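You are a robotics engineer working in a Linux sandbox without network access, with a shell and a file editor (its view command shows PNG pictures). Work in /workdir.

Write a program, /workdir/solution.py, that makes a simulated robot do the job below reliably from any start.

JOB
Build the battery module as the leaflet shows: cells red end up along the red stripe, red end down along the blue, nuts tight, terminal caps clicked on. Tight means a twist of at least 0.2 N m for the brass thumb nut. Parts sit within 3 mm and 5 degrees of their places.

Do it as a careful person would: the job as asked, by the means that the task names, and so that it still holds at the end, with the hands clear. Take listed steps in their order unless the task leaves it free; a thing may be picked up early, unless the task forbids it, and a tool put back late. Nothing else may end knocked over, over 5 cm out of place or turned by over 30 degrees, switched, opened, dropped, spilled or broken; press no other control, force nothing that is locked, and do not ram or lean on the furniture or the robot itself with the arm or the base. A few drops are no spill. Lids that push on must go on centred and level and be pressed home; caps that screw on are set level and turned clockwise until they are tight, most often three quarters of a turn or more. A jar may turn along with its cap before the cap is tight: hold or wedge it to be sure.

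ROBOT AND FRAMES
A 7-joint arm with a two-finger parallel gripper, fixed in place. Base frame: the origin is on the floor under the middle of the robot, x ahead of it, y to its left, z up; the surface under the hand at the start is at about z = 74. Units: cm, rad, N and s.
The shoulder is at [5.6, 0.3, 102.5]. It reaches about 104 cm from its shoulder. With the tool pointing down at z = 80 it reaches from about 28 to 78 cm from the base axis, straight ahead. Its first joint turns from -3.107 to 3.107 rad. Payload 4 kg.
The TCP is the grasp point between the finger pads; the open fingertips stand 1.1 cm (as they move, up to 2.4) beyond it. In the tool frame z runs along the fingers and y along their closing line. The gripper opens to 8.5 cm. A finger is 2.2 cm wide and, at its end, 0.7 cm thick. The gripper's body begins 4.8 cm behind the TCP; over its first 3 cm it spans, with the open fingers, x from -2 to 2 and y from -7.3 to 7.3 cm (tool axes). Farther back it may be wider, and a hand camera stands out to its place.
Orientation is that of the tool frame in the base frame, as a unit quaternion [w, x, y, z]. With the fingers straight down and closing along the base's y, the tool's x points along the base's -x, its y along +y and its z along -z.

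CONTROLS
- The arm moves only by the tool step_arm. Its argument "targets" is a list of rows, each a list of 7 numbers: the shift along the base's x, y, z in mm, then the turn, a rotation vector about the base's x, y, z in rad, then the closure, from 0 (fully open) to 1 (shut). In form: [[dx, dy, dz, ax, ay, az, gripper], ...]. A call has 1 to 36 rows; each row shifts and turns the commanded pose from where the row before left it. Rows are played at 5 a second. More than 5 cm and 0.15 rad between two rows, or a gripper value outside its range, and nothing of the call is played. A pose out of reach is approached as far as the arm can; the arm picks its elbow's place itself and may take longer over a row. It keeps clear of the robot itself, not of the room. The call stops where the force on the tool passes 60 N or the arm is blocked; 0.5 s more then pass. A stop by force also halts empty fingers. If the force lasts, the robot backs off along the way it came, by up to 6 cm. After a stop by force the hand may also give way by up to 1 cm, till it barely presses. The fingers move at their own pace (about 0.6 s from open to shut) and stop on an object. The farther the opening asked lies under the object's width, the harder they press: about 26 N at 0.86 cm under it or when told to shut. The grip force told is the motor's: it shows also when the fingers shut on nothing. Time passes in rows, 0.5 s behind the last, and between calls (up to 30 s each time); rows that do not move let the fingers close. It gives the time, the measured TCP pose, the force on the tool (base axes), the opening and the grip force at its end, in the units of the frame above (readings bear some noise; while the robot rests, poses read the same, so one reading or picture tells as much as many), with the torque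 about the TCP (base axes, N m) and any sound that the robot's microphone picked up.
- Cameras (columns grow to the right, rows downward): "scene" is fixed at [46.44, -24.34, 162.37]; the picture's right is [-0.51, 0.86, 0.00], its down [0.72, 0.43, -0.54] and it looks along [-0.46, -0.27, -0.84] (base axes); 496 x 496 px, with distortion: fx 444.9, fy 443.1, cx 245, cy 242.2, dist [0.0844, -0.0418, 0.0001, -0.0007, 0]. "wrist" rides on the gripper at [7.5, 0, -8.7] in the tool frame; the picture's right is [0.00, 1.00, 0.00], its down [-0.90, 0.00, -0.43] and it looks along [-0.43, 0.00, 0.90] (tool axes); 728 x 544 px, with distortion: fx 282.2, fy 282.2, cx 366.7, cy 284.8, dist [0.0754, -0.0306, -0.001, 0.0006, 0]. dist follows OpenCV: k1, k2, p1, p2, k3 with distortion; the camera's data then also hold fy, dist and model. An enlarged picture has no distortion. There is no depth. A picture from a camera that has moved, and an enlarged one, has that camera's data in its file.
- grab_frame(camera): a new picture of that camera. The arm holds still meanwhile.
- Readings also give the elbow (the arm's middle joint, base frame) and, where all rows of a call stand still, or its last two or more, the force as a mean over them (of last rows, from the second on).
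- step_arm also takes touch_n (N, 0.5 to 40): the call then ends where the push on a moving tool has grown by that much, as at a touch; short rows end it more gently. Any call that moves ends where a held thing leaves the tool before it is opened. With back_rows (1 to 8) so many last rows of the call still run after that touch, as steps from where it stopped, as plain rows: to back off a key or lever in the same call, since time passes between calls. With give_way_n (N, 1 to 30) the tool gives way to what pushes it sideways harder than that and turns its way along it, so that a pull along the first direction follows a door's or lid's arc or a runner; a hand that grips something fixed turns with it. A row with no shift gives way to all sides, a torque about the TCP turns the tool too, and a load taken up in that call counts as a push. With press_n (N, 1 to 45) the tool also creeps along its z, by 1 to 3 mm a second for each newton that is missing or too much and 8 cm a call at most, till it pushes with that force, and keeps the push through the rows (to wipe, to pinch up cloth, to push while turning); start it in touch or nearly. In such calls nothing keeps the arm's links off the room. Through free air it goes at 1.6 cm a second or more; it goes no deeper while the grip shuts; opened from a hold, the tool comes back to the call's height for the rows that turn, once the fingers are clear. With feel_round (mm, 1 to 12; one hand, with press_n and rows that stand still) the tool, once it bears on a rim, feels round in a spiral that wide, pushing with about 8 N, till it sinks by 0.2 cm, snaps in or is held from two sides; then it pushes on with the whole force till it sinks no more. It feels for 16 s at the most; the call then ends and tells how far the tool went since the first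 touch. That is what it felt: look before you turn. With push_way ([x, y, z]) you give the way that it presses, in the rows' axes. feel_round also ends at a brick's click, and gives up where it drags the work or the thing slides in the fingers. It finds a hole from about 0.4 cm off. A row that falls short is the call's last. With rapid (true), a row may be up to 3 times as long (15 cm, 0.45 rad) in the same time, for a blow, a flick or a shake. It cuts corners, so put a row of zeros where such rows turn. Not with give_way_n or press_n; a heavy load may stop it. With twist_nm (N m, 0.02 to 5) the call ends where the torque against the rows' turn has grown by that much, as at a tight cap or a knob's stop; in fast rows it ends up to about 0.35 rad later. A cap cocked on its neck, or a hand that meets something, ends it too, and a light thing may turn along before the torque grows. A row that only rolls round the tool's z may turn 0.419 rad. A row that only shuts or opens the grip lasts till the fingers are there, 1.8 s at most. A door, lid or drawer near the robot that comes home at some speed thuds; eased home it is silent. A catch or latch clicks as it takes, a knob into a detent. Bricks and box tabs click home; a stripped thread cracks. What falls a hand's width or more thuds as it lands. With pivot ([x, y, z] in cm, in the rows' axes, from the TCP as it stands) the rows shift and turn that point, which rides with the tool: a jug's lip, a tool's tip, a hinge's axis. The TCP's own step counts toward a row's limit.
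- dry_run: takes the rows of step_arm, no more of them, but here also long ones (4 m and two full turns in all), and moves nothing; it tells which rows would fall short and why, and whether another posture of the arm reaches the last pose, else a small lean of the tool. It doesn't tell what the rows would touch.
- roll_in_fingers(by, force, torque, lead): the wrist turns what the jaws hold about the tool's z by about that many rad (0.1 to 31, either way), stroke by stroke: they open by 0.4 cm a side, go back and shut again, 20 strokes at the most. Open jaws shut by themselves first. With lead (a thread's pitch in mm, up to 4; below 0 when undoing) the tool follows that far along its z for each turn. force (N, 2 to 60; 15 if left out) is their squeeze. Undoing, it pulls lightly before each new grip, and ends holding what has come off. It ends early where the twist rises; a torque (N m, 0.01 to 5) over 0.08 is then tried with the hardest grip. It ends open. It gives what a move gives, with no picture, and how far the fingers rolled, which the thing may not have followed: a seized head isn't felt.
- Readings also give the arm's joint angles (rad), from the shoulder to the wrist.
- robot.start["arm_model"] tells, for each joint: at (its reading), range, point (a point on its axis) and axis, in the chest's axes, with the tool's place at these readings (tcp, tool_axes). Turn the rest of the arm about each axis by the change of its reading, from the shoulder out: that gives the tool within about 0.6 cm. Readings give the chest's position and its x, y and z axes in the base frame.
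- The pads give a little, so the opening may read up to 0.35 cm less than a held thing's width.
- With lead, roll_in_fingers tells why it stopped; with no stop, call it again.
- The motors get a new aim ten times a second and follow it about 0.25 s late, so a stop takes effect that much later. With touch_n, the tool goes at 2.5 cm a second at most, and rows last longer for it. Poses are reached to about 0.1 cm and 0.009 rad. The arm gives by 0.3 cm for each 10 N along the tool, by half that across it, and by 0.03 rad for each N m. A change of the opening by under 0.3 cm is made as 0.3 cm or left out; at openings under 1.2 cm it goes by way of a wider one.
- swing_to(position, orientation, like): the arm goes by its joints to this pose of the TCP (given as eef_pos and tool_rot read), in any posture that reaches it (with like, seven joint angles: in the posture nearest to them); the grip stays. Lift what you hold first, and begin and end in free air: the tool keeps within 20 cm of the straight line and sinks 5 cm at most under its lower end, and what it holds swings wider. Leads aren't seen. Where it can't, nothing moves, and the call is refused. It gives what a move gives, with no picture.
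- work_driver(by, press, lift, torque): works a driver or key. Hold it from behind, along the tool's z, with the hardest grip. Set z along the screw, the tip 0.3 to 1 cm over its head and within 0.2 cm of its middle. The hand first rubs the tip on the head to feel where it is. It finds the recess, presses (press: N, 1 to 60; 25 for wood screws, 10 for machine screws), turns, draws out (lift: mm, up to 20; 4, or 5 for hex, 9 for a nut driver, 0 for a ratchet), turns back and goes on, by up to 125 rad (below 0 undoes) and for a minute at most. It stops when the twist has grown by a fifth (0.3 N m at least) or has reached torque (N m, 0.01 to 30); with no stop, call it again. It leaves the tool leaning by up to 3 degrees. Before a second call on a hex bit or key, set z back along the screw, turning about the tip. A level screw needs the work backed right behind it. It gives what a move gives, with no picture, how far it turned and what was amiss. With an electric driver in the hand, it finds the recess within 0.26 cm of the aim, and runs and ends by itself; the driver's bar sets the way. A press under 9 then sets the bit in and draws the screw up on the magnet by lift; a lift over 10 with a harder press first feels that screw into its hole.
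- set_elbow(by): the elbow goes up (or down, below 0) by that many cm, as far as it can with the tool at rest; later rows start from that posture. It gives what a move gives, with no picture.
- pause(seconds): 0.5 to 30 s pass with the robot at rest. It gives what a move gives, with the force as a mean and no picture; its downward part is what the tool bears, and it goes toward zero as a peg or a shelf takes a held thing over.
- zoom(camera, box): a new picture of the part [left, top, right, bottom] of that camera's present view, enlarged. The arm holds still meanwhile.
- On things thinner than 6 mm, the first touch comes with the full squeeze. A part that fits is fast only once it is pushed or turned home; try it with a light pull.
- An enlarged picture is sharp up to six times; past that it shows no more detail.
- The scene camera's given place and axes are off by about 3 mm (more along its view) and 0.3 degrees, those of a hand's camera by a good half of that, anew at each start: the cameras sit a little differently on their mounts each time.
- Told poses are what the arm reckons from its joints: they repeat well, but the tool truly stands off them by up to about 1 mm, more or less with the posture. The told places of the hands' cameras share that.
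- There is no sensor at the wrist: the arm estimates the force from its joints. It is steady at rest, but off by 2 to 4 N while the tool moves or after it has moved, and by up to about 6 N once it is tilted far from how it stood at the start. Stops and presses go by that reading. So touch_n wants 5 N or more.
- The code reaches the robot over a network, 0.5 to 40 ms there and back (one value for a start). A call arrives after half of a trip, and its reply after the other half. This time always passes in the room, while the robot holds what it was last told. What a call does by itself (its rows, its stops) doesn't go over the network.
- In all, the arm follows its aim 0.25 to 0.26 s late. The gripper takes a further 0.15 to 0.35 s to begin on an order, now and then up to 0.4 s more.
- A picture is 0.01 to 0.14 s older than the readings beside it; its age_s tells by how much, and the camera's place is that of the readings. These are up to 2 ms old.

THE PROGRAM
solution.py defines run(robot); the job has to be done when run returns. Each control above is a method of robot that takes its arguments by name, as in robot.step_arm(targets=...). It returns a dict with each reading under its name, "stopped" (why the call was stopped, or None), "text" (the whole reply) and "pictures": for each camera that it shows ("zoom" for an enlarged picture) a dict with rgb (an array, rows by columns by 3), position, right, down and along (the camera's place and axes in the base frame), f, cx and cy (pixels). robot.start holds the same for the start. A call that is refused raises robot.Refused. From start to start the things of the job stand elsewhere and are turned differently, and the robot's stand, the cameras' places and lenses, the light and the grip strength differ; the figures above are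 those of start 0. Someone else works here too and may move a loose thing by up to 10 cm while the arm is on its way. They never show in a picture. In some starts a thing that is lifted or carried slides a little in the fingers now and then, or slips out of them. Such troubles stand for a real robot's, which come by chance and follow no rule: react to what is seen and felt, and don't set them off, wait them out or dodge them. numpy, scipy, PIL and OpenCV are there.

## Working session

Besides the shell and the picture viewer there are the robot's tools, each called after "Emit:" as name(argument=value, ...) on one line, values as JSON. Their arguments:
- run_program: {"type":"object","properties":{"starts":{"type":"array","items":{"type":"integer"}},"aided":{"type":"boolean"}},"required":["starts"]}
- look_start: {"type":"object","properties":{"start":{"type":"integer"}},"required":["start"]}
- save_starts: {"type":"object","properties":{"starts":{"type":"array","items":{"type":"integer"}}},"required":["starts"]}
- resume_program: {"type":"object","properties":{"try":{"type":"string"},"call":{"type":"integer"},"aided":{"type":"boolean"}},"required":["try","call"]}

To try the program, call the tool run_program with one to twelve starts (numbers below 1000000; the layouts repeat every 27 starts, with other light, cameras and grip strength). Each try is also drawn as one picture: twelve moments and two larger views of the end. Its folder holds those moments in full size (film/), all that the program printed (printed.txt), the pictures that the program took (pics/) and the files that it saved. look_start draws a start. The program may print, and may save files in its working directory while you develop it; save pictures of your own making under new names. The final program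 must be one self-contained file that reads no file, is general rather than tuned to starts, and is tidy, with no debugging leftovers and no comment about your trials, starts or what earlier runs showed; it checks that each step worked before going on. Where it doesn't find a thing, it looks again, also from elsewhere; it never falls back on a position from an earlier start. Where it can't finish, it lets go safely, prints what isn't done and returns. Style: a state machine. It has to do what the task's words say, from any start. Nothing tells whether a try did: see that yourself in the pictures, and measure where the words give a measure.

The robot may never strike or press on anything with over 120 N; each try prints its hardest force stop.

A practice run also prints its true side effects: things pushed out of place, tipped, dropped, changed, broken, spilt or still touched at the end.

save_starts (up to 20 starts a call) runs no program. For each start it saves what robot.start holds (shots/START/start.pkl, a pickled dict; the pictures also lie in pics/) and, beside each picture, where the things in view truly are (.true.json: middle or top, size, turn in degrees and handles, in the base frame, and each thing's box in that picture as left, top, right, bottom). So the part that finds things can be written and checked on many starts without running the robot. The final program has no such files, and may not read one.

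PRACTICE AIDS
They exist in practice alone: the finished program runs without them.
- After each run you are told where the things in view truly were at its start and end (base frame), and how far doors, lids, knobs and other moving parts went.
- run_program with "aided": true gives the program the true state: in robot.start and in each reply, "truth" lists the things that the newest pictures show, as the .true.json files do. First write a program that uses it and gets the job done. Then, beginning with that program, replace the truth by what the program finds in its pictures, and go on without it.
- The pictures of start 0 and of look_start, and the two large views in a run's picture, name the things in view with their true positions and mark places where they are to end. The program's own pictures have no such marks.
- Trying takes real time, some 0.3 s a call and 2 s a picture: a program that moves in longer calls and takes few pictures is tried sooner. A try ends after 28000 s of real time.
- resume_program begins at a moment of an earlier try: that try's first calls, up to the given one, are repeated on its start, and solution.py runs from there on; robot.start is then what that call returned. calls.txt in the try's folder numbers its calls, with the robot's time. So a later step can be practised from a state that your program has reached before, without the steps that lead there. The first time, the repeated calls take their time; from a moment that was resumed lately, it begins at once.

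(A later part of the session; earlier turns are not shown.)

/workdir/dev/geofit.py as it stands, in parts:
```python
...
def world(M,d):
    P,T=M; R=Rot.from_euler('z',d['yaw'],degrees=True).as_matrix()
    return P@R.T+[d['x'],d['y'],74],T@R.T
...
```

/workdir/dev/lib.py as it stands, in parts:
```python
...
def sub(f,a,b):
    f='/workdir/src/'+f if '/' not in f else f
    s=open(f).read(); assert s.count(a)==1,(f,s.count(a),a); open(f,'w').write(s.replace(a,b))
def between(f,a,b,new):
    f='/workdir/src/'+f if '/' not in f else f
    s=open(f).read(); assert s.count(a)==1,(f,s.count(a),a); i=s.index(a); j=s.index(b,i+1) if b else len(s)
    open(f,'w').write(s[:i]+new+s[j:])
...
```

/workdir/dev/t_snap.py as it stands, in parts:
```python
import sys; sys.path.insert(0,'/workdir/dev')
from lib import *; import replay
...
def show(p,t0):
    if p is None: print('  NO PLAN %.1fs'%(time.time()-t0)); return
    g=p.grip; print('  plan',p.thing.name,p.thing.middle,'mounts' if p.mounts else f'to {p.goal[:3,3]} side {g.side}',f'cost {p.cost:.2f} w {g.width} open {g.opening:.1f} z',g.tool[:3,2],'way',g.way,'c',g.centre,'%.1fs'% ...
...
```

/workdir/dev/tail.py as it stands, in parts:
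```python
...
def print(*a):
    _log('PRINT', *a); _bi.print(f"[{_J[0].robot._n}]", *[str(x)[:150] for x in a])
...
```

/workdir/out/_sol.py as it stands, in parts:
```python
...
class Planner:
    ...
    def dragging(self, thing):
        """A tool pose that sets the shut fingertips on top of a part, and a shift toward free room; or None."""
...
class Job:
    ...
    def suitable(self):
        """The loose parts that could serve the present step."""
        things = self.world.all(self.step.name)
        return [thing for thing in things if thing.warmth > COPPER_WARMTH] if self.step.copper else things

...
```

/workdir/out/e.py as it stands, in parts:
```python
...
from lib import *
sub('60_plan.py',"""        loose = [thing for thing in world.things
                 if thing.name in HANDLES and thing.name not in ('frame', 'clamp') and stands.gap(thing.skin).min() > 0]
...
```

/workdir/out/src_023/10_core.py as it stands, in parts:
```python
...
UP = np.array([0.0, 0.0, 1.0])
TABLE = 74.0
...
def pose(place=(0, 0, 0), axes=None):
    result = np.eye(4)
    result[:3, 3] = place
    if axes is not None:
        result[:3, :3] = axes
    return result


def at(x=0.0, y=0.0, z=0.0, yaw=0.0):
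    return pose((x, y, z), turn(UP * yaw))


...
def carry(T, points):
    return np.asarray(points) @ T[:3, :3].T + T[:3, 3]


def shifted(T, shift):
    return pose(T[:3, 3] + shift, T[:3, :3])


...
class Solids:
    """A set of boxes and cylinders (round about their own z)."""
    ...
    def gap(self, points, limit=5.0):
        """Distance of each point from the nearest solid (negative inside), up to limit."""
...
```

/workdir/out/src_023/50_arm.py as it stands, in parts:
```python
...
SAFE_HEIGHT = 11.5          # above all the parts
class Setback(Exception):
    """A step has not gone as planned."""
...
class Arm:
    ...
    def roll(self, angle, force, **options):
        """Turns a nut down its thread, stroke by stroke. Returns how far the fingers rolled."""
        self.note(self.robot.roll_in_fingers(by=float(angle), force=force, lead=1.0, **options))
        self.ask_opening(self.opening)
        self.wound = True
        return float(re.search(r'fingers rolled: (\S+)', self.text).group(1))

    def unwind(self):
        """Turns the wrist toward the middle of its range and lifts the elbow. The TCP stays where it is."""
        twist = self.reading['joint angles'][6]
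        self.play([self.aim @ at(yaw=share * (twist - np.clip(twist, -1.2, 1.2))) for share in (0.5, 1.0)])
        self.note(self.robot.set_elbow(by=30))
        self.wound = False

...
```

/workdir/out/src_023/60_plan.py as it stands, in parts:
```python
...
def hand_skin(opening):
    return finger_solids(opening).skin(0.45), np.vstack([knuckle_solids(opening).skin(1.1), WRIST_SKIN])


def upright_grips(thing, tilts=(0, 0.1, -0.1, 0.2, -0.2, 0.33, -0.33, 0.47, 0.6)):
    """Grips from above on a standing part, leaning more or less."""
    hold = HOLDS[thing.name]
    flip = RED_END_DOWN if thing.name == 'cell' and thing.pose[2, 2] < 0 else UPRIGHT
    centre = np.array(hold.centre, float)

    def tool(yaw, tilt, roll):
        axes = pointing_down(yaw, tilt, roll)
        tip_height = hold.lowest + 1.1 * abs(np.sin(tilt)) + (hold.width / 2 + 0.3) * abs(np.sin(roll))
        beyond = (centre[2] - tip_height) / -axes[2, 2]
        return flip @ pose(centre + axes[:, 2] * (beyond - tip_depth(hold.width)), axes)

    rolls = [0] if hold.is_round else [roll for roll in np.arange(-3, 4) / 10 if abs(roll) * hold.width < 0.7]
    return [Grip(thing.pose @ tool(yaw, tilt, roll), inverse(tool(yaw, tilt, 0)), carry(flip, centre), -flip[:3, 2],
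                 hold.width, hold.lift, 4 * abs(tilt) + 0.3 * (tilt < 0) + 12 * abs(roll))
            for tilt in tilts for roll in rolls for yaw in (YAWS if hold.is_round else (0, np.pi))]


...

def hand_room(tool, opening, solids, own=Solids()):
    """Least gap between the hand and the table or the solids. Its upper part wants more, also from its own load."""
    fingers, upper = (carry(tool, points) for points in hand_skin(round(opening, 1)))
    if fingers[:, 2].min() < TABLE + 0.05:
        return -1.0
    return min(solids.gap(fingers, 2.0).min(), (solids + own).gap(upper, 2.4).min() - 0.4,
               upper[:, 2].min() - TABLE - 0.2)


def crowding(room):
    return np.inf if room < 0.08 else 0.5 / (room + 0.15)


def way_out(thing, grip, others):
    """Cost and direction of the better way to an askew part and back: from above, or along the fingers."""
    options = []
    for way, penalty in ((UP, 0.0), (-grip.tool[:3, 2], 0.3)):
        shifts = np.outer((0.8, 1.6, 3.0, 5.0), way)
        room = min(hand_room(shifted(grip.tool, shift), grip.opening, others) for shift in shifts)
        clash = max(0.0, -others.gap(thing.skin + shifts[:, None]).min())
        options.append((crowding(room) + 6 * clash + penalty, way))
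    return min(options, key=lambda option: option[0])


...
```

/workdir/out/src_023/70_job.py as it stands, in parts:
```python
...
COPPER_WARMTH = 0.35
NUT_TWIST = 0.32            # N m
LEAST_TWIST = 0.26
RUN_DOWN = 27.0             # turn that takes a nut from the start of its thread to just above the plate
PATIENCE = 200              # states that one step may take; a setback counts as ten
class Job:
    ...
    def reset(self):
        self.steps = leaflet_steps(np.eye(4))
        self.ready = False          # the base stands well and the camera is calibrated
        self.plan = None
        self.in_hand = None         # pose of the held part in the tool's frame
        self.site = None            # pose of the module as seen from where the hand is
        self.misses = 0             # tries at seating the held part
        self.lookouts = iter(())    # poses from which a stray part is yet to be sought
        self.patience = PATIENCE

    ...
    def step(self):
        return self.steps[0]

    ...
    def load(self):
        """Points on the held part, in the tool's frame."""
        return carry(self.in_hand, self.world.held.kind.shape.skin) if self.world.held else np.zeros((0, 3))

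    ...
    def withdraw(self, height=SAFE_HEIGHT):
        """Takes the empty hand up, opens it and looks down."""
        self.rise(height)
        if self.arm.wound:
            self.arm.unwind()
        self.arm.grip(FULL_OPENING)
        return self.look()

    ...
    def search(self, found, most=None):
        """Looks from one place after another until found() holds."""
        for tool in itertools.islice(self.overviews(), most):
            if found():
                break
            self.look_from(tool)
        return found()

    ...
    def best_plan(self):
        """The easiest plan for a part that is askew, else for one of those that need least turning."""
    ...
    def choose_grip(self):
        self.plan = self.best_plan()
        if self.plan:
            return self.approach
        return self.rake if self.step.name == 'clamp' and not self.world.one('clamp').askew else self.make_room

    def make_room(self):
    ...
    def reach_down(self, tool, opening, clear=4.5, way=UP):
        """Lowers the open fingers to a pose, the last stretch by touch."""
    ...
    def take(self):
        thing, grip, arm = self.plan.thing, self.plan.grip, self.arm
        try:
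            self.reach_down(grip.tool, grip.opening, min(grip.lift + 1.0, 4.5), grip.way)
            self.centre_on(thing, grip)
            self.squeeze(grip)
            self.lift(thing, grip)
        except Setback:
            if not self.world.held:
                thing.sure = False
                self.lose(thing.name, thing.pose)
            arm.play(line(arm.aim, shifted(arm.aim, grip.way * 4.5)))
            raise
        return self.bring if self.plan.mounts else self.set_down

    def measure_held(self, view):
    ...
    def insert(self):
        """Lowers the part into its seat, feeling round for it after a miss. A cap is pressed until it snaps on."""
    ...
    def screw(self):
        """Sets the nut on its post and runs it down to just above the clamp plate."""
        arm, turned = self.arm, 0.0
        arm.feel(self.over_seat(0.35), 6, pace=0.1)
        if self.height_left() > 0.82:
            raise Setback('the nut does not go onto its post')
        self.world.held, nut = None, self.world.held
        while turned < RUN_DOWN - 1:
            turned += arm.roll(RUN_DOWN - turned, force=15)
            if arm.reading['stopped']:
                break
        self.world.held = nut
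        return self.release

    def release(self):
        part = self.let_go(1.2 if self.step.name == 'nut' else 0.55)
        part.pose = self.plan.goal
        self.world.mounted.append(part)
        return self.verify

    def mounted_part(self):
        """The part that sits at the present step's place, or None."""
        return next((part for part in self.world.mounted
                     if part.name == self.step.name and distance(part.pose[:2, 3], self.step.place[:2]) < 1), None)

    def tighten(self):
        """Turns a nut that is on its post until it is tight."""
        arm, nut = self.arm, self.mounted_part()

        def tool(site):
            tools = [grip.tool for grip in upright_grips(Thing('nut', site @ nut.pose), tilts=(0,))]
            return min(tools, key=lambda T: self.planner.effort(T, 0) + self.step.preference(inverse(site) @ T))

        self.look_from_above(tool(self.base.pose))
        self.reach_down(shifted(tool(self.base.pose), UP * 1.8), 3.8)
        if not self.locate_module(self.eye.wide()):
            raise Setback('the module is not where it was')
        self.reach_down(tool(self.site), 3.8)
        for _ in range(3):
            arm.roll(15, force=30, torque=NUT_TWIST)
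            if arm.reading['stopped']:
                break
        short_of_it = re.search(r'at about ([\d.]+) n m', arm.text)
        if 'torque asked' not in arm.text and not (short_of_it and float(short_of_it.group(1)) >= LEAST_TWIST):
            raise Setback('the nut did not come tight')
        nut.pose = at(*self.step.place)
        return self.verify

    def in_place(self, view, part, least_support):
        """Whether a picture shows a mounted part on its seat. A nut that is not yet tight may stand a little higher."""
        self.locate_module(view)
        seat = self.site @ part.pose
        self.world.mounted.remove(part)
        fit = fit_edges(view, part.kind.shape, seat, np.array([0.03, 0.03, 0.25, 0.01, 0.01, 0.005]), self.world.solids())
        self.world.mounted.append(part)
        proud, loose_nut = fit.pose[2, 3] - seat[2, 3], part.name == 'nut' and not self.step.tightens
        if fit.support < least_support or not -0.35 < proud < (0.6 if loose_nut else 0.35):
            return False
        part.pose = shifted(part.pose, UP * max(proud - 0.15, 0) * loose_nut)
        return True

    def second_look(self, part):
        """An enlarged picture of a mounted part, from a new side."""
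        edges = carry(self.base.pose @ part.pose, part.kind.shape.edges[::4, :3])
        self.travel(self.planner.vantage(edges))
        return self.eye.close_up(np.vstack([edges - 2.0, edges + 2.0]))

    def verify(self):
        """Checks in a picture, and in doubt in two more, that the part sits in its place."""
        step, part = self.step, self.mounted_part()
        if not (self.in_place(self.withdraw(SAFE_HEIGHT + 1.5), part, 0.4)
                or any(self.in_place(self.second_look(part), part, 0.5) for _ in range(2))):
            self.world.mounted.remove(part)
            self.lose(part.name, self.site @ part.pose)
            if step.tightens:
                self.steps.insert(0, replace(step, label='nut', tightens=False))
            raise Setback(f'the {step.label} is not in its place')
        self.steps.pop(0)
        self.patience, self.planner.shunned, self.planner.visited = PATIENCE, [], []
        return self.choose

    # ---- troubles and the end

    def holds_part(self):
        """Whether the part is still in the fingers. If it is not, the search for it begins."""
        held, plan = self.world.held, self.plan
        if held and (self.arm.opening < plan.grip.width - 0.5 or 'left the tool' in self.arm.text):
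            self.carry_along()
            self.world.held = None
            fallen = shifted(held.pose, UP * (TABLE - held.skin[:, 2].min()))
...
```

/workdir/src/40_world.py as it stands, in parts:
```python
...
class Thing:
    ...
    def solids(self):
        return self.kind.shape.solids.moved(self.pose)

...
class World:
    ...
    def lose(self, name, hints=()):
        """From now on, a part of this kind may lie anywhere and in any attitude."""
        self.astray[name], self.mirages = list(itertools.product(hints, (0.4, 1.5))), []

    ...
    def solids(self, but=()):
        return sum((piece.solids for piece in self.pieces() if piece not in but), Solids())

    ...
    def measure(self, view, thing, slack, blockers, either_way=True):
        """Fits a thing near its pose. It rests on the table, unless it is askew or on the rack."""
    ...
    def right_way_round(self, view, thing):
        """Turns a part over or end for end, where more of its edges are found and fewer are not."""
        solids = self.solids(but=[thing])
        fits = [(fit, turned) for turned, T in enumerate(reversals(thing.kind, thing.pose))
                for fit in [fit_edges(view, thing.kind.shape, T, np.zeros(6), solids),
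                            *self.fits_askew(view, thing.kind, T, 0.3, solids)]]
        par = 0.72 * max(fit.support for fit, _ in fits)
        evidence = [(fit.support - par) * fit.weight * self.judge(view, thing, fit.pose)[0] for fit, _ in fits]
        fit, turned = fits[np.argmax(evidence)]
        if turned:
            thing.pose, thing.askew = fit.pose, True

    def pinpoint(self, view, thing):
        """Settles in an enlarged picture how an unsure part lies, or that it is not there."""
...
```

```bash
cd /workdir && cat > /tmp/e3.py <<'EOF'
import sys; sys.path.insert(0,'/workdir/dev')
from lib import *
# A: refit after turning
sub('40_world.py',"""            thing.pose, thing.askew = fit.pose, True
""","""            thing.pose, thing.askew = fit.pose, True
            thing.pose = self.measure(view, thing, 0.3, solids, either_way=False).pose
""")
# B, C
sub('70_job.py',"""NUT_TWIST = 0.32            # N m
LEAST_TWIST = 0.26
""","""NUT_TWISTS = (0.32, 0.32, 0.32, 0.28, 0.28, 0.25, 0.25, 0.25)       # N m; a weak grip slips at the higher ones
""")
between('70_job.py',"        self.world.held, nut = None, self.world.held\n        while turned","    def release(self):",'''        self.world.held, nut = None, self.world.held
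        while turned < RUN_DOWN - 1:
            turned += arm.roll(RUN_DOWN - turned, force=15)
            if 'shut on nothing' in arm.text:
                self.lose(nut.name, self.site @ self.plan.goal)
                raise Setback('the nut has not taken the thread')
            if arm.reading['stopped']:
                break
        self.world.held = nut
        return self.release

''')
between('70_job.py',"        self.reach_down(tool(self.site), 3.8)\n","    def in_place(",'''        self.reach_down(shifted(tool(self.site), UP * 0.1), 3.8)
        stops = 0
        for twist in NUT_TWISTS:
            arm.roll(3 if stops else 15, force=30, torque=twist)
            stops += arm.twist_reached(twist) >= min(NUT_TWISTS)
            if stops == 2:
                nut.pose = at(*self.step.place)
                return self.verify
            if 'shut on nothing' in arm.text:
                break
        self.check_seated(nut)
        raise Setback('the nut did not come tight')

''')
sub('70_job.py','"""Turns a nut that is on its post until it is tight."""','"""Turns a nut that is on its post until the twist has shown twice that it is tight."""')
between('70_job.py',"    def verify(self):","    # ---- troubles",'''    def check_seated(self, part):
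        """Checks in a picture, and in doubt in two more, that a mounted part sits in its place."""
        if not (self.in_place(self.withdraw(SAFE_HEIGHT + 1.5), part, 0.4)
                or any(self.in_place(self.second_look(part), part, 0.5) for _ in range(2))):
            self.world.mounted.remove(part)
            self.lose(part.name, self.site @ part.pose)
            if self.step.tightens:
                self.steps.insert(0, replace(self.step, label='nut', tightens=False))
            raise Setback(f'the {self.step.label} is not in its place')

    def verify(self):
        self.check_seated(self.mounted_part())
        self.steps.pop(0)
        self.patience, self.planner.shunned, self.planner.visited = PATIENCE, [], []
        return self.choose

''')
sub('50_arm.py','''    def unwind(self):''','''    def twist_reached(self, asked):
        """The twist at which the last roll has stopped; 0 if it has not."""
        short_of_it = re.search(r'at about ([\\d.]+) n m', self.text)
        return asked if 'torque asked' in self.text else float(short_of_it.group(1)) if short_of_it else 0.0

    def unwind(self):''')
# D
between('60_plan.py','def hand_room(','def crowding','''def hand_room(tool, opening, solids, own=Solids()):
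    """Least gap between the hand and the table or the solids. Only the fingers may come close to its own load."""
    fingers, upper = (carry(tool, points) for points in hand_skin(round(opening, 1)))
    if fingers[:, 2].min() < TABLE + 0.05 or own.gap(fingers, 0.5).min() < -0.05:
        return -1.0
    return min(solids.gap(fingers, 2.0).min(), (solids + own).gap(upper, 2.4).min() - 0.4,
               upper[:, 2].min() - TABLE - 0.2)


''')
sub('60_plan.py',"grip.opening, others) for shift in shifts)\n        clash","grip.opening, others, thing.solids) for shift in shifts)\n        clash")
# E
sub('60_plan.py',"""        tip_height = hold.lowest + 1.1 * abs(np.sin(tilt)) + (hold.width / 2 + 0.3) * abs(np.sin(roll))
""","""        lower_finger = max(0.0, (hold.width / 2 + 0.3) * abs(np.sin(roll)) - (thing.pose[2, 3] - TABLE) * is_raised)
        tip_height = hold.lowest + 1.1 * abs(np.sin(tilt)) + lower_finger
""")
sub('60_plan.py',"(thing.pose[2, 3] - TABLE) * is_raised)","room_below)")
sub('60_plan.py',"""    centre = np.array(hold.centre, float)

    def tool""","""    centre, room_below = np.array(hold.centre, float), max(0.0, thing.pose[2, 3] - TABLE)

    def tool""")
# F
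sub('70_job.py',"""        self.plan = self.best_plan()
        if self.plan:
            return self.approach
""","""        self.plan = self.best_plan()
        if self.plan and not (self.plan.thing.askew and self.fumbles >= 3):
            return self.approach
        self.fumbles = 0
""")
sub('70_job.py',"""        self.misses = 0             # tries at seating the held part
""","""        self.fumbles = 0            # tries in a row at taking a part
        self.misses = 0             # tries at seating the held part
""")
sub('70_job.py',"""        thing, grip, arm = self.plan.thing, self.plan.grip, self.arm
        try:
""","""        thing, grip, arm = self.plan.thing, self.plan.grip, self.arm
        self.fumbles += 1
        try:
""")
sub('70_job.py',"""            raise
        return self.bring if""","""            raise
        self.fumbles = 0
        return self.bring if""")
EOF
python /tmp/e3.py; sed -n '/^class Solids/,/^def finger_solids/p' src/10_core.py; cat dev/t_miss.py dev/mock.py dev/t_snap.py
```

```text
class Solids:
    """A set of boxes and cylinders (round about their own z)."""

    def __init__(self, poses=(), halves=(), rounds=()):
        self.poses = np.reshape(poses, (-1, 4, 4)).astype(float)
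        self.halves = np.reshape(halves, (-1, 3)).astype(float)
        self.rounds = np.array(rounds, bool)

    def __add__(self, other):
        return Solids(np.concatenate([self.poses, other.poses]),
                      np.concatenate([self.halves, other.halves]),
                      np.concatenate([self.rounds, other.rounds]))

    def __iter__(self):
        return zip(self.poses, self.halves, self.rounds)

    @staticmethod
    def box(low, high, is_round=False):
        return Solids(pose(np.add(low, high) / 2), np.abs(np.subtract(high, low)) / 2, [is_round])

    def moved(self, T):
        return Solids(T @ self.poses, self.halves, self.rounds)

    def hulls(self, grow=0.0):
        """Corner points of each solid."""
        angles = np.arange(12) * np.pi / 6
        disc = [(np.cos(a), np.sin(a), z) for a in angles for z in (-1, 1)]
        cube = list(itertools.product((-1, 1), repeat=3))
        return [carry(T, np.array(disc if is_round else cube) * (half + grow)) for T, half, is_round in self]

    def skin(self, pitch):
        """Points spread over the surfaces."""
        points = []
        for T, half, is_round in self:
            axes = [np.linspace(-1, 1, int(np.ceil(2 * h / pitch)) + 1) for h in half]
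            grid = np.stack(np.meshgrid(*axes), -1).reshape(-1, 3)
            grid = grid[np.abs(grid).max(1) > 0.999]
            if is_round:
                grid[:, :2] /= np.maximum(1, np.linalg.norm(grid[:, :2], axis=1, keepdims=True))
            points.append(carry(T, grid * half))
        return np.concatenate(points)

    def gap(self, points, limit=5.0):
        """Distance of each point from the nearest solid (negative inside), up to limit."""
        flat = np.reshape(points, (-1, 3))
        low, high = flat.min(0) - limit, flat.max(0) + limit
        gaps = np.full(len(flat), limit)
        for T, half, is_round in self:
            extent = np.abs(T[:3, :3]) @ half
            if np.any(T[:3, 3] + extent < low) or np.any(T[:3, 3] - extent > high):
                continue
            local = np.abs((flat - T[:3, 3]) @ T[:3, :3])
            if is_round:
                out = np.c_[np.hypot(local[:, 0], local[:, 1]) - half[0], local[:, 2] - half[2]]
            else:
                out = local - half
            gaps = np.minimum(gaps, np.linalg.norm(np.maximum(out, 0), axis=1) + np.minimum(out.max(1), 0))
        return gaps.reshape(np.shape(points)[:-1])

    def crossed(self, starts, ends, grow=-0.03):
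        """Which of the segments pass through a solid."""
        starts, ends = np.broadcast_arrays(starts, ends)
        hit = np.zeros(len(starts), bool)
        for T, half, is_round in self:
            half = np.maximum(half + grow, 0.01)
            origin = (starts - T[:3, 3]) @ T[:3, :3]
            way = (ends - starts) @ T[:3, :3]
            way[np.abs(way) < 1e-9] = 1e-9
            near, far = (-half * np.sign(way) - origin) / way, (half * np.sign(way) - origin) / way
            enter, leave = np.maximum(near.max(1), 0), np.minimum(far.min(1), 1)
            if is_round:
                speed = (way[:, :2] ** 2).sum(1)
                closest = -(origin[:, :2] * way[:, :2]).sum(1) / speed
                along = np.clip(closest, enter, np.maximum(enter, leave))
                inside = ((origin[:, :2] + along[:, None] * way[:, :2]) ** 2).sum(1) < half[0] ** 2
                hit |= (enter < leave) & inside
            else:
                hit |= enter < leave
        return hit


# ---------------------------------------------------------------- the hand's body

FULL_OPENING = 8.52
CAMERA = (7.5, 0.0, -8.7)


def tip_depth(opening):
    """How far the fingertips stand beyond the TCP."""
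    return 2.45 - 0.0237 * (opening - 1) ** 2


def finger_solids(opening):
import sys,re,glob,collections
C=collections.Counter(); M=[]
for f in sorted(sum((glob.glob(f'/workdir/runs/{p}_start*/log.txt') for p in sys.argv[1:]),[])):
    L=open(f).read().split('\n'); st=[(i,l) for i,l in enumerate(L) if ' STATE ' in l]
    for k,(i,l) in enumerate(st[:-1]):
        m=re.search(r'STATE (insert|screw) (.*)',l)
        if m:
            kind=re.sub(r'cell \d on the ','cell ',m.group(2)); ok='release' in st[k+1][1]; C[kind,ok]+=1
            if not ok: M.append((f.split('/')[-2],l.split()[0],m.group(2)))
for k in sorted({k for k,_ in C}): print(k,C[k,True],'missed',C[k,False])
print(M)
"""logic-only mock: exact motion, perception patched"""
import sys,os; sys.path.insert(0,'/workdir/dev')
from lib import *
import subprocess; subprocess.run(['python','/workdir/dev/build.py'],stdout=subprocess.DEVNULL)
os.makedirs('/tmp/mock',exist_ok=True); os.chdir('/tmp/mock'); sys.path.insert(0,'/workdir')
import solution as S
from scipy.spatial.transform import Rotation as Rot
s=sys.argv[1]
L=pickle.load(open(f'/workdir/runs/008_start{s}/log.pkl','rb'))
class R:
    class Refused(Exception): pass
    def __init__(r):
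        r.start=pickle.load(open(f'/workdir/shots/{s}/start.pkl','rb')); r._n=0; r.t=0; r.w=8.52
        w,x,y,z=r.start['tool_rot']; r.T=S.pose(r.start['eef_pos'],Rot.from_quat([x,y,z,w]).as_matrix()); r.k=0; r.rows=0
    def read(r,stop=None,text=''):
        r._n+=1; q=Rot.from_matrix(r.T[:3,:3]).as_quat()
        return dict(time_s=round(r.t,1),eef_pos=r.T[:3,3].round(2).tolist(),tool_rot=[q[3],*q[:3]],ft_force=[0,0,0],moment=[0,0,0],grip_width=r.w,finger_force=0,stopped=stop,text=text,**{'joint angles':[0]*7})
    def step_arm(r,targets,**k):
        assert 1<=len(targets)<=36
        for row in targets:
            assert np.linalg.norm(row[:3])<=50 and np.linalg.norm(row[3:6])<=.15 and 0<=row[6]<=1,row
            r.T=S.pose(r.T[:3,3]+np.array(row[:3])/10,S.turn(row[3:6])@r.T[:3,:3]); r.t+=.2
            if not np.isfinite(S.strain(r.T,73)) and r._n>2: print('  unreachable',r._n,S.arm_coordinates(r.T).round(2))
        j=S._J[0]; w=8.52*(1-targets[-1][6]); r.t+=.5
        g=j.plan.grip.width if j.plan else 6.2
        r.w=round(max(w,g-.1) if abs(w-(g-1))<.01 else w,2)
        return r.read(text='heard: snap' if k.get('touch_n',0)>20 else '')
    def swing_to(r,position,orientation,like):
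        w,x,y,z=orientation; r.T=S.pose(position,Rot.from_quat([x,y,z,w]).as_matrix()); return r.read()
    def set_elbow(r,by): return r.read()
    def pause(r,seconds): return r.read()
    def roll_in_fingers(r,**k):
        r.w=3.8; return r.read('the twist rose' if 'torque' in k else None,'fingers rolled: 14.0\n torque asked')
    def grab_frame(r,camera): 
        r._n+=1; return dict(pictures={camera:L[1]['pic']})
    def zoom(r,camera,box):
        assert 0<=box[0]<box[2]<=728 and 0<=box[1]<box[3]<=544,box
        r._n+=1; return dict(pictures={'zoom':L[2]['pic']})
def update(W,view):
    if not W.things and not W.mounted:
        for i in (1,3): S._update(W,S.View(L[i]['pic'],hand=hand(S,L[i])))
        S._fit_edges=lambda view,shape,start,*a,**k:S.Fit(start,.9,.9)
S._QUIET[0]=1; S.World.update=update; S.World.confirm0=S.World.confirm
S.World.confirm=lambda W,v,t: True if S._J[0].world.things and S._fit_edges.__name__=='<lambda>' else W.confirm0(v,t)
S.calibrate=lambda v,f:(np.eye(4),f[0].pose)
r=R(); t=time.time(); S.run(r); print(s,'calls',r._n,'sim',round(r.t),'cpu',round(time.time()-t))
import sys; sys.path.insert(0,'/workdir/dev')
from lib import *; import replay
np.set_printoptions(precision=2,suppress=True,linewidth=200)
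S=load()
def show(p,t0):
    if p is None: print('  NO PLAN %.1fs'%(time.time()-t0)); return
    g=p.grip; print('  plan',p.thing.name,p.thing.middle,'mounts' if p.mounts else f'to {p.goal[:3,3]} side {g.side}',f'cost {p.cost:.2f} w {g.width} open {g.opening:.1f} z',g.tool[:3,2],'way',g.way,'c',g.centre,'%.1fs'%(time.time()-t0))
if __name__=='__main__':
    j=replay.job(S,'/workdir/runs/013_start12/snap0357.pkl'); w=j.world; n=w.one('nut'); b=w.one('base')
    print(S.carry(S.inverse(b.pose),n.middle))
    for z,flip in (((-.29,.15,.945),0),((0,0,1),0),((-.29,.15,.945),1)):
        R=S.turn(S.shortest_turn(S.UP,z))@(S.about_x(np.pi)[:3,:3] if flip else np.eye(3)); n.pose=S.pose(np.array([62.6,6.46,76.2])-R@(0,0,.94),R); n.askew=True
        print(S.carry(S.inverse(b.pose),n.middle),w.solids(but=[n]).gap(n.skin).min()); t=time.time(); show(j.best_plan(),t)
    j=replay.job(S,'/workdir/runs/013_start34/snap0283.pkl'); w=j.world
    print([(t.name,t.middle,t.pose[:3,2]) for t in w.things if t.name in('cell','nut')])
    t=time.time(); p=j.best_plan(); show(p,t)
    t=time.time(); j.make_room(); show(j.plan,t)
    j=replay.job(S,sorted(glob.glob('/workdir/runs/017_start34/snap05*.pkl'))[1]); w=j.world; n=w.one('black cap'); b=w.one('base')
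    for xy in ((6.2,-3.95),(2,-3.95),(0,4.0),(6.7,-1.5),(6.7,1.6),(8.8,-2)):
      for yaw in (0,.8,1.57,None):
        n.pose=b.pose@n.kind.centred(np.r_[xy,1.95],(S.at(yaw=yaw)@S.on_side(0) if yaw is not None else np.eye(4))[:3,:3]); n.askew=True; n.sure=True
        print(xy,yaw,end=''); t=time.time(); show(j.best_plan(),t)
```

```bash
cd /workdir && grep -nE "PRINT|pinpoint|   plan " runs/023_start91/log.txt | sed -n '10,34p' | cut -c1-220; ls runs/023_start91/snap*.pkl | tail -22 | xargs -n1 basename | tr '\n' ' '
```

```text
277:[152 270s]    plan cell mounts cost 2.29 w 1.8 open 3.2 z [ 0.  0. -1.] way [0. 0. 1.] c [0.  0.  5.8]
315:[172 303s]    plan cell mounts cost 2.10 w 1.8 open 3.2 z [ 0.  0. -1.] way [0. 0. 1.] c [0.  0.  5.8]
352:[191 334s]    plan cell mounts cost 2.26 w 1.8 open 3.2 z [ 0.  0. -1.] way [0. 0. 1.] c [0.  0.  5.8]
391:[212 366s]    plan cell mounts cost 2.54 w 1.8 open 3.2 z [-0.01 -0.1  -1.  ] way [0. 0. 1.] c [0.  0.  5.8]
401:[219 378s] PRINT Setback in bring: injected drop
409:[224 386s]    pinpoint 224 5.7s cell ['[ 63.29 -42.82  77.32] askew True z[ 0.66  0.75 -0.  ] x[ 0.71 -0.63  0.31] merit 2.19 sup 0.86']
417:[226 404s]    plan cell to [ 52. -27.  74.] side [-0. -0. -1.] cost 16.98 w 1.8 open 2.5 z [-0.22 -0.57 -0.79] way [0. 0. 1.] c [0.   0.   6.05]
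427:[231 417s]    plan cell to [ 52. -27.  74.] side [-0. -0. -1.] cost 16.98 w 1.8 open 2.5 z [-0.22 -0.57 -0.79] way [0. 0. 1.] c [0.   0.   6.05]
442:[242 437s]    pinpoint 242 5.5s cell ['[ 51.92 -26.89  77.25] askew False z[ 0. -0.  1.] x[ 1.  0. -0.] merit 2.25 sup 0.83']
450:[244 450s]    plan cell mounts cost 1.90 w 1.8 open 3.2 z [-0.  0. -1.] way [0. 0. 1.] c [0.  0.  5.8]
486:[262 483s]    plan frame mounts cost 2.02 w 1.7 open 3.1 z [ 0.05 -0.13 -0.99] way [0. 0. 1.] c [0.  0.  2.2]
496:[269 495s] PRINT Setback in bring: injected drop
504:[274 503s]    pinpoint 274 8.3s frame ['[ 48.96 -61.46  76.7 ] askew True z[-0.  0. -1.] x[ 0.61  0.79 -0.  ] merit 2.31 sup 0.88']
512:[276 520s]    plan frame to [ 50.  -23.   77.1] side [0. 0. 1.] cost 13.43 w 1.7 open 3.1 z [ 0.19 -0.24 -0.95] way [0. 0. 1.] c [0.  0.  1.9]
516:[279 528s] PRINT Setback in take: the fingers met something on the way down
525:[285 539s]    pinpoint 285 10.0s frame ['[ 49.04 -61.58  76.6 ] askew True z[-0.01  0.01 -1.  ] x[0.61 0.79 0.  ] merit 2.14 sup 0.76']
533:[287 563s]    plan frame to [ 50.  -23.   77.1] side [0. 0. 1.] cost 13.83 w 1.7 open 3.1 z [ 0.13 -0.28 -0.95] way [0. 0. 1.] c [0.  0.  1.9]
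537:[290 572s] PRINT Setback in take: the fingers met something on the way down
546:[296 582s]    pinpoint 296 9.3s frame ['[ 49.02 -61.94  76.62] askew True z[ 0.   -0.01 -1.  ] x[ 0.61  0.8  -0.  ] merit 2.24 sup 0.81']
554:[298 608s]    plan frame to [ 50.  -23.   77.1] side [0. 0. 1.] cost 13.65 w 1.7 open 3.1 z [ 0.29 -0.1  -0.95] way [0. 0. 1.] c [0.   0.   1.85]
558:[301 621s] PRINT Setback in take: the fingers met something on the way down
567:[307 630s]    pinpoint 307 9.8s frame ['[ 49.24 -61.83  76.65] askew True z[ 0.01  0.01 -1.  ] x[0.6  0.8  0.01] merit 2.29 sup 0.87']
575:[309 660s]    plan frame to [ 46.  -26.   77.1] side [0. 0. 1.] cost 13.21 w 1.7 open 3.1 z [ 0.03 -0.31 -0.95] way [0. 0. 1.] c [0.   0.   1.95]
579:[312 672s] PRINT Setback in take: the fingers met something on the way down
588:[318 682s]    pinpoint 318 9.4s frame ['[ 49.24 -61.14  76.63] askew True z[ 0.   -0.01 -1.  ] x[ 0.58  0.82 -0.  ] merit 2.25 sup 0.82']
snap0242.pkl snap0260.pkl snap0271.pkl snap0274.pkl snap0282.pkl snap0285.pkl snap0293.pkl snap0296.pkl snap0304.pkl snap0307.pkl snap0315.pkl snap0318.pkl snap0326.pkl snap0329.pkl snap0337.pkl snap0340.pkl snap0348.pkl snap0351.pkl snap0359.pkl snap0362.pkl snap0376.pkl snap0379.pkl 
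```

```bash
cd /workdir && cat > dev/t_plan.py <<'EOF'
import sys; sys.path.insert(0,'/workdir/dev')
from t_snap import *
for a in sys.argv[1:]:
    j=replay.job(S,'/workdir/runs/'+a); print(a,j.step.label); t=time.time(); p=j.best_plan(); show(p,t)
    if p is None:
        t=time.time(); d=j.planner.dragging(max(j.suitable(),key=lambda t:t.askew)); print('   drag',d and (d[0][:3,3],d[0][:3,2],d[1]),time.time()-t)
EOF
python dev/t_plan.py 023_start91/snap0274.pkl 023_start91/snap0285.pkl 023_start91/snap0224.pkl; for r in 82 83 89; do grep -B12 -m1 "closed to 4" runs/023_start$r/log.txt | grep -E "plan|STATE choose " | cut -c1-200; done; python dev/t_snap.py
```

```text
023_start91/snap0274.pkl upper frame
  plan frame [ 48.96 -61.46  76.7 ] to [ 46.  -26.   77.1] side [0. 0. 1.] cost 13.61 w 6.0 open 7.4 z [-0.35 -0.45 -0.82] way [0. 0. 1.] c [2.04 0.   0.44] 2.4s
023_start91/snap0285.pkl upper frame
  NO PLAN 1.3s
   drag (array([ 48.86, -61.74,  79.65]), array([ 0.1 , -0.17, -0.98]), array([-0.68,  3.43,  0.  ])) 0.1997523307800293
023_start91/snap0224.pkl cell 4 on the red side
  plan cell [ 63.29 -42.82  77.32] to [ 52. -27.  74.] side [-0. -0. -1.] cost 16.98 w 1.8 open 2.5 z [-0.22 -0.57 -0.79] way [0. 0. 1.] c [0.   0.   6.05] 2.6s
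[382 678s]    plan clamp mounts cost 3.99 w 5.4 open 6.8 z [ 0.06 -0.21 -0.97] way [0. 0. 1.] c [0.   0.   0.45]
[368 674s]    plan clamp mounts cost 2.41 w 5.4 open 6.8 z [ 0.06 -0.08 -0.99] way [0. 0. 1.] c [0.   0.   0.45]
[297 525s]    plan clamp mounts cost 2.96 w 5.4 open 6.8 z [ 0.07 -0.08 -0.99] way [0. 0. 1.] c [0.   0.   0.45]
[6.5  4.39 0.9 ]
[6.22 4.08 2.17] -0.16966436457236345
  plan nut [62.61  6.45 76.17] to [47. 33. 74.] side [-0. -0. -1.] cost 13.48 w 2.6 open 4.0 z [ 0.51 -0.26 -0.82] way [-0.51  0.26  0.82] c [0.   0.   1.05] 5.5s
[6.23 4.09 2.16] -0.11250810983183523
  plan nut [62.6   6.46 76.17] to [49. 38. 74.] side [-0. -0. -1.] cost 11.62 w 2.6 open 4.0 z [ 0.3   0.08 -0.95] way [-0.3  -0.08  0.95] c [0.   0.   0.95] 7.4s
[6.24 4.09 2.23] -0.15392943807016346
  plan nut [62.59  6.47 76.23] to [47.  33.  75.4] side [-0. -0.  1.] cost 11.95 w 2.6 open 4.1 z [ 0.3   0.07 -0.95] way [-0.3  -0.07  0.95] c [0.  0.  0.8] 18.3s
[('cell', array([49.51, -0.23, 74.9 ]), array([-0.19, -0.98,  0.  ])), ('nut', array([ 50.78, -17.69,  74.9 ]), array([0., 0., 1.])), ('nut', array([51.97, -2.7 , 74.9 ]), array([ 0., -0.,  1.]))]
  plan cell [49.51 -0.23 74.9 ] to [51. 26. 74.] side [-0. -0. -1.] cost 10.96 w 1.8 open 3.2 z [ 0.11  0.56 -0.82] way [0. 0. 1.] c [0.  0.  1.7] 2.7s
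  plan nut [51.97 -2.7  74.9 ] to [ 41. -27.  74.] side [-0. -0. -1.] cost 5.49 w 2.6 open 4.0 z [-0.  0. -1.] way [0. 0. 1.] c [0.  0.  0.9] 0.3s
(6.2, -3.95) 0  plan black cap [ 58.09 -12.9   75.95] to [53.58 -2.63 74.75] side [0.95 0.31 0.  ] cost 13.71 w 1.5 open 2.9 z [ 0.1  -0.29 -0.95] way [-0.1   0.29  0.95] c [-0.16 -0.03  0.75] 2.5s
(6.2, -3.95) 0.8  plan black cap [ 58.09 -12.9   75.95] to [48.78 -3.64 74.71] side [1. 0. 0.] cost 11.35 w 1.5 open 3.4 z [ 0.13 -0.28 -0.95] way [-0.13  0.28  0.95] c [-0.16 -0.03  0.75] 10.1s
(6.2, -3.95) 1.57  plan black cap [ 58.09 -12.9   75.95] to [43.77 -9.17 74.71] side [1. 0. 0.] cost 14.50 w 1.5 open 2.9 z [ 0.1  -0.29 -0.95] way [-0.1   0.29  0.95] c [0.   0.   0.43] 3.1s
(6.2, -3.95) None  plan black cap [ 58.09 -12.9   75.95] to [48. -4. 74.] side [-0. -0. -1.] cost 10.26 w 1.5 open 2.9 z [ 0.12 -0.28 -0.95] way [-0.12  0.28  0.95] c [0.   0.   1.01] 6.9s
(2, -3.95) 0  plan black cap [ 62.07 -11.56  75.95] to [51.58 -2.63 74.75] side [0.95 0.31 0.  ] cost 13.71 w 1.5 open 2.9 z [ 0.1  -0.29 -0.95] way [-0.1   0.29  0.95] c [-0.16 -0.03  0.75] 2.5s
(2, -3.95) 0.8  NO PLAN 13.0s
(2, -3.95) 1.57  plan black cap [ 62.07 -11.56  75.95] to [43.77 -9.17 74.71] side [1. 0. 0.] cost 14.51 w 1.5 open 2.9 z [ 0.1  -0.29 -0.95] way [-0.1   0.29  0.95] c [0.   0.   0.43] 3.7s
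(2, -3.95) None  plan black cap [ 62.07 -11.56  75.95] to [51. -2. 74.] side [-0. -0. -1.] cost 11.49 w 1.5 open 2.9 z [ 0.12 -0.28 -0.95] way [-0.12  0.28  0.95] c [0.   0.   1.01] 7.3s
(0, 4.0) 0  plan black cap [ 66.5  -18.46  75.95] to [ 47.75 -24.59  74.75] side [ 0.95 -0.31  0.  ] cost 13.50 w 1.5 open 2.9 z [-0.1   0.29 -0.95] way [ 0.1  -0.29  0.95] c [-0.16  0.03  0.75] 3.1s
(0, 4.0) 0.8  plan black cap [ 66.5  -18.46  75.95] to [ 47.75 -24.59  74.71] side [1. 0. 0.] cost 12.39 w 1.5 open 3.4 z [-0.13  0.28 -0.95] way [ 0.13 -0.28  0.95] c [-0.16  0.03  0.75] 11.8s
(0, 4.0) 1.57  plan black cap [ 66.5  -18.46  75.95] to [ 46.8  -24.17  74.71] side [ 1.  0. -0.] cost 14.19 w 1.5 open 2.9 z [-0.1   0.29 -0.95] way [ 0.1  -0.29  0.95] c [0.   0.   0.92] 2.5s
(0, 4.0) None  plan black cap [ 66.5  -18.46  75.95] to [ 47. -25.  74.] side [-0. -0. -1.] cost 11.11 w 1.5 open 2.9 z [-0.12  0.28 -0.95] way [ 0.12 -0.28  0.95] c [0.   0.   1.01] 7.2s
(6.7, -1.5) 0  NO PLAN 10.9s
(6.7, -1.5) 0.8  NO PLAN 13.5s
(6.7, -1.5) 1.57  NO PLAN 12.7s
(6.7, -1.5) None  NO PLAN 40.8s
(6.7, 1.6) 0  NO PLAN 10.6s
(6.7, 1.6) 0.8  NO PLAN 13.2s
(6.7, 1.6) 1.57  NO PLAN 12.1s
(6.7, 1.6) None  NO PLAN 39.9s
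(8.8, -2) 0  plan black cap [ 56.25 -15.58  75.95] to [ 47.2  -25.83  74.75] side [0.71 0.71 0.  ] cost 15.20 w 1.5 open 2.9 z [ 0.23 -0.67 -0.71] way [-0.23  0.67  0.71] c [-0.15 -0.15  0.75] 2.4s
(8.8, -2) 0.8  plan black cap [ 56.25 -15.58  75.95] to [ 45.86 -18.94  74.71] side [1. 0. 0.] cost 13.64 w 1.5 open 2.7 z [ 0.29 -0.64 -0.71] way [-0.29  0.64  0.71] c [-0.12 -0.12  0.75] 12.7s
(8.8, -2) 1.57  plan black cap [ 56.25 -15.58  75.95] to [ 44.94 -18.14  74.71] side [1. 0. 0.] cost 16.77 w 1.5 open 2.9 z [ 0.23 -0.67 -0.71] way [-0.23  0.67  0.71] c [0.   0.   0.39] 3.1s
(8.8, -2) None  plan black cap [ 56.25 -15.58  75.95] to [ 47. -25.  74.] side [-0. -0. -1.] cost 12.81 w 1.5 open 2.9 z [ 0.27 -0.65 -0.71] way [-0.27  0.65  0.71] c [0.   0.   1.01] 7.6s
```

View /workdir/runs/023_start91/v0274.jpg

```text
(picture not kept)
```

```bash
cd /workdir && python dev/t_miss.py 013 019 023; sed -n '/^def edge_profiles/,/^def fit_edges/p' src/30_vision.py
```

```text
black cap 27 missed 0
cell blue side 136 missed 0
cell red side 135 missed 11
clamp plate 29 missed 1
cooling plate 34 missed 2
copper bus bar 31 missed 0
first nut 29 missed 0
nickel bus bar 29 missed 0
red cap 27 missed 1
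second nut 28 missed 1
upper frame 31 missed 0
[('013_start1', '[220', 'cell 4 on the red side'), ('013_start1', '[226', 'cell 4 on the red side'), ('013_start29', '[47', 'cooling plate'), ('013_start30', '[177', 'cell 2 on the red side'), ('013_start30', '[208', 'cell 3 on the red side'), ('013_start30', '[238', 'cell 4 on the red side'), ('013_start4', '[204', 'cell 3 on the red side'), ('019_start13', '[444', 'second nut'), ('019_start34', '[379', 'clamp plate'), ('019_start58', '[403', 'red cap'), ('019_start64', '[53', 'cooling plate'), ('023_start82', '[234', 'cell 3 on the red side'), ('023_start84', '[216', 'cell 4 on the red side'), ('023_start84', '[225', 'cell 4 on the red side'), ('023_start84', '[235', 'cell 4 on the red side'), ('023_start92', '[260', 'cell 2 on the red side')]
def edge_profiles(view, pixels, normals, reach):
    """Strength of the picture's edges across each model edge, at offsets up to reach."""
    step = max(0.5, reach / 24)
    lag = max(1, int(round(0.75 / step)))
    offsets = np.arange(-int(reach / step) - lag, int(reach / step) + lag + 1) * step
    lines = pixels[:, None] + offsets[:, None] * normals[:, None]
    along = normals[:, None, ::-1] * (1, -1)
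    colours = np.mean([cv2.remap(view.smooth, (lines + k * along).astype(np.float32), None, cv2.INTER_LINEAR,
                                 borderMode=cv2.BORDER_REPLICATE) for k in (-1.5, 0, 1.5)], axis=0)
    change = np.linalg.norm(colours[:, 2 * lag:] - colours[:, :-2 * lag], axis=2)
    level = colours.mean((1, 2))[:, None]
    return offsets[lag:-lag], change / (level + 40)


def edge_peaks(offsets, strength):
    """Offset and merit (0 to 1) of every peak in the profiles."""
    before, here, after = strength[:, :-2], strength[:, 1:-1], strength[:, 2:]
    part = 0.5 * (before - after) / np.minimum(before - 2 * here + after, -1e-9)
    merit = here ** 2 / (here ** 2 + 0.07 ** 2) * (here >= before) * (here > after)
    merit *= np.sqrt(here / (strength.max(1, keepdims=True) + 1e-9))
    return offsets[1:-1] + np.clip(part, -1, 1) * (offsets[1] - offsets[0]), merit


def best_jump(offsets, strength, slopes, weights, sigma):
    """The delta that brings most edges onto edges of the picture, by a shrinking random search."""
    merit = (strength ** 2 / (strength ** 2 + 0.2 ** 2)).astype(np.float32)
    step, rows = offsets[1] - offsets[0], np.arange(len(strength))
    mean, scatter = np.zeros(6), sigma.copy()
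    for count, blur in ((1500, 2.5), (500, 2.0), (300, 1.2), (200, 0.8)):
        soft = cv2.GaussianBlur(merit, (15, 1), blur)
        deltas = mean + scatter * RANDOM.standard_normal((count, 6))
        columns = np.clip(np.rint((deltas @ slopes.T - offsets[0]) / step).astype(int), 0, len(offsets) - 1)
        scores = soft[rows, columns] @ weights / weights.sum() - 0.002 * ((deltas / sigma) ** 2).sum(1)
        best = deltas[np.argsort(-scores)[:8]]
        mean, scatter = best[:3].mean(0), 0.7 * best.std(0) + 0.1 * scatter
    return mean


def fit_edges(view, shape, start, sigma, blockers=Solids(), pivot=None, axes=np.eye(3)):
```

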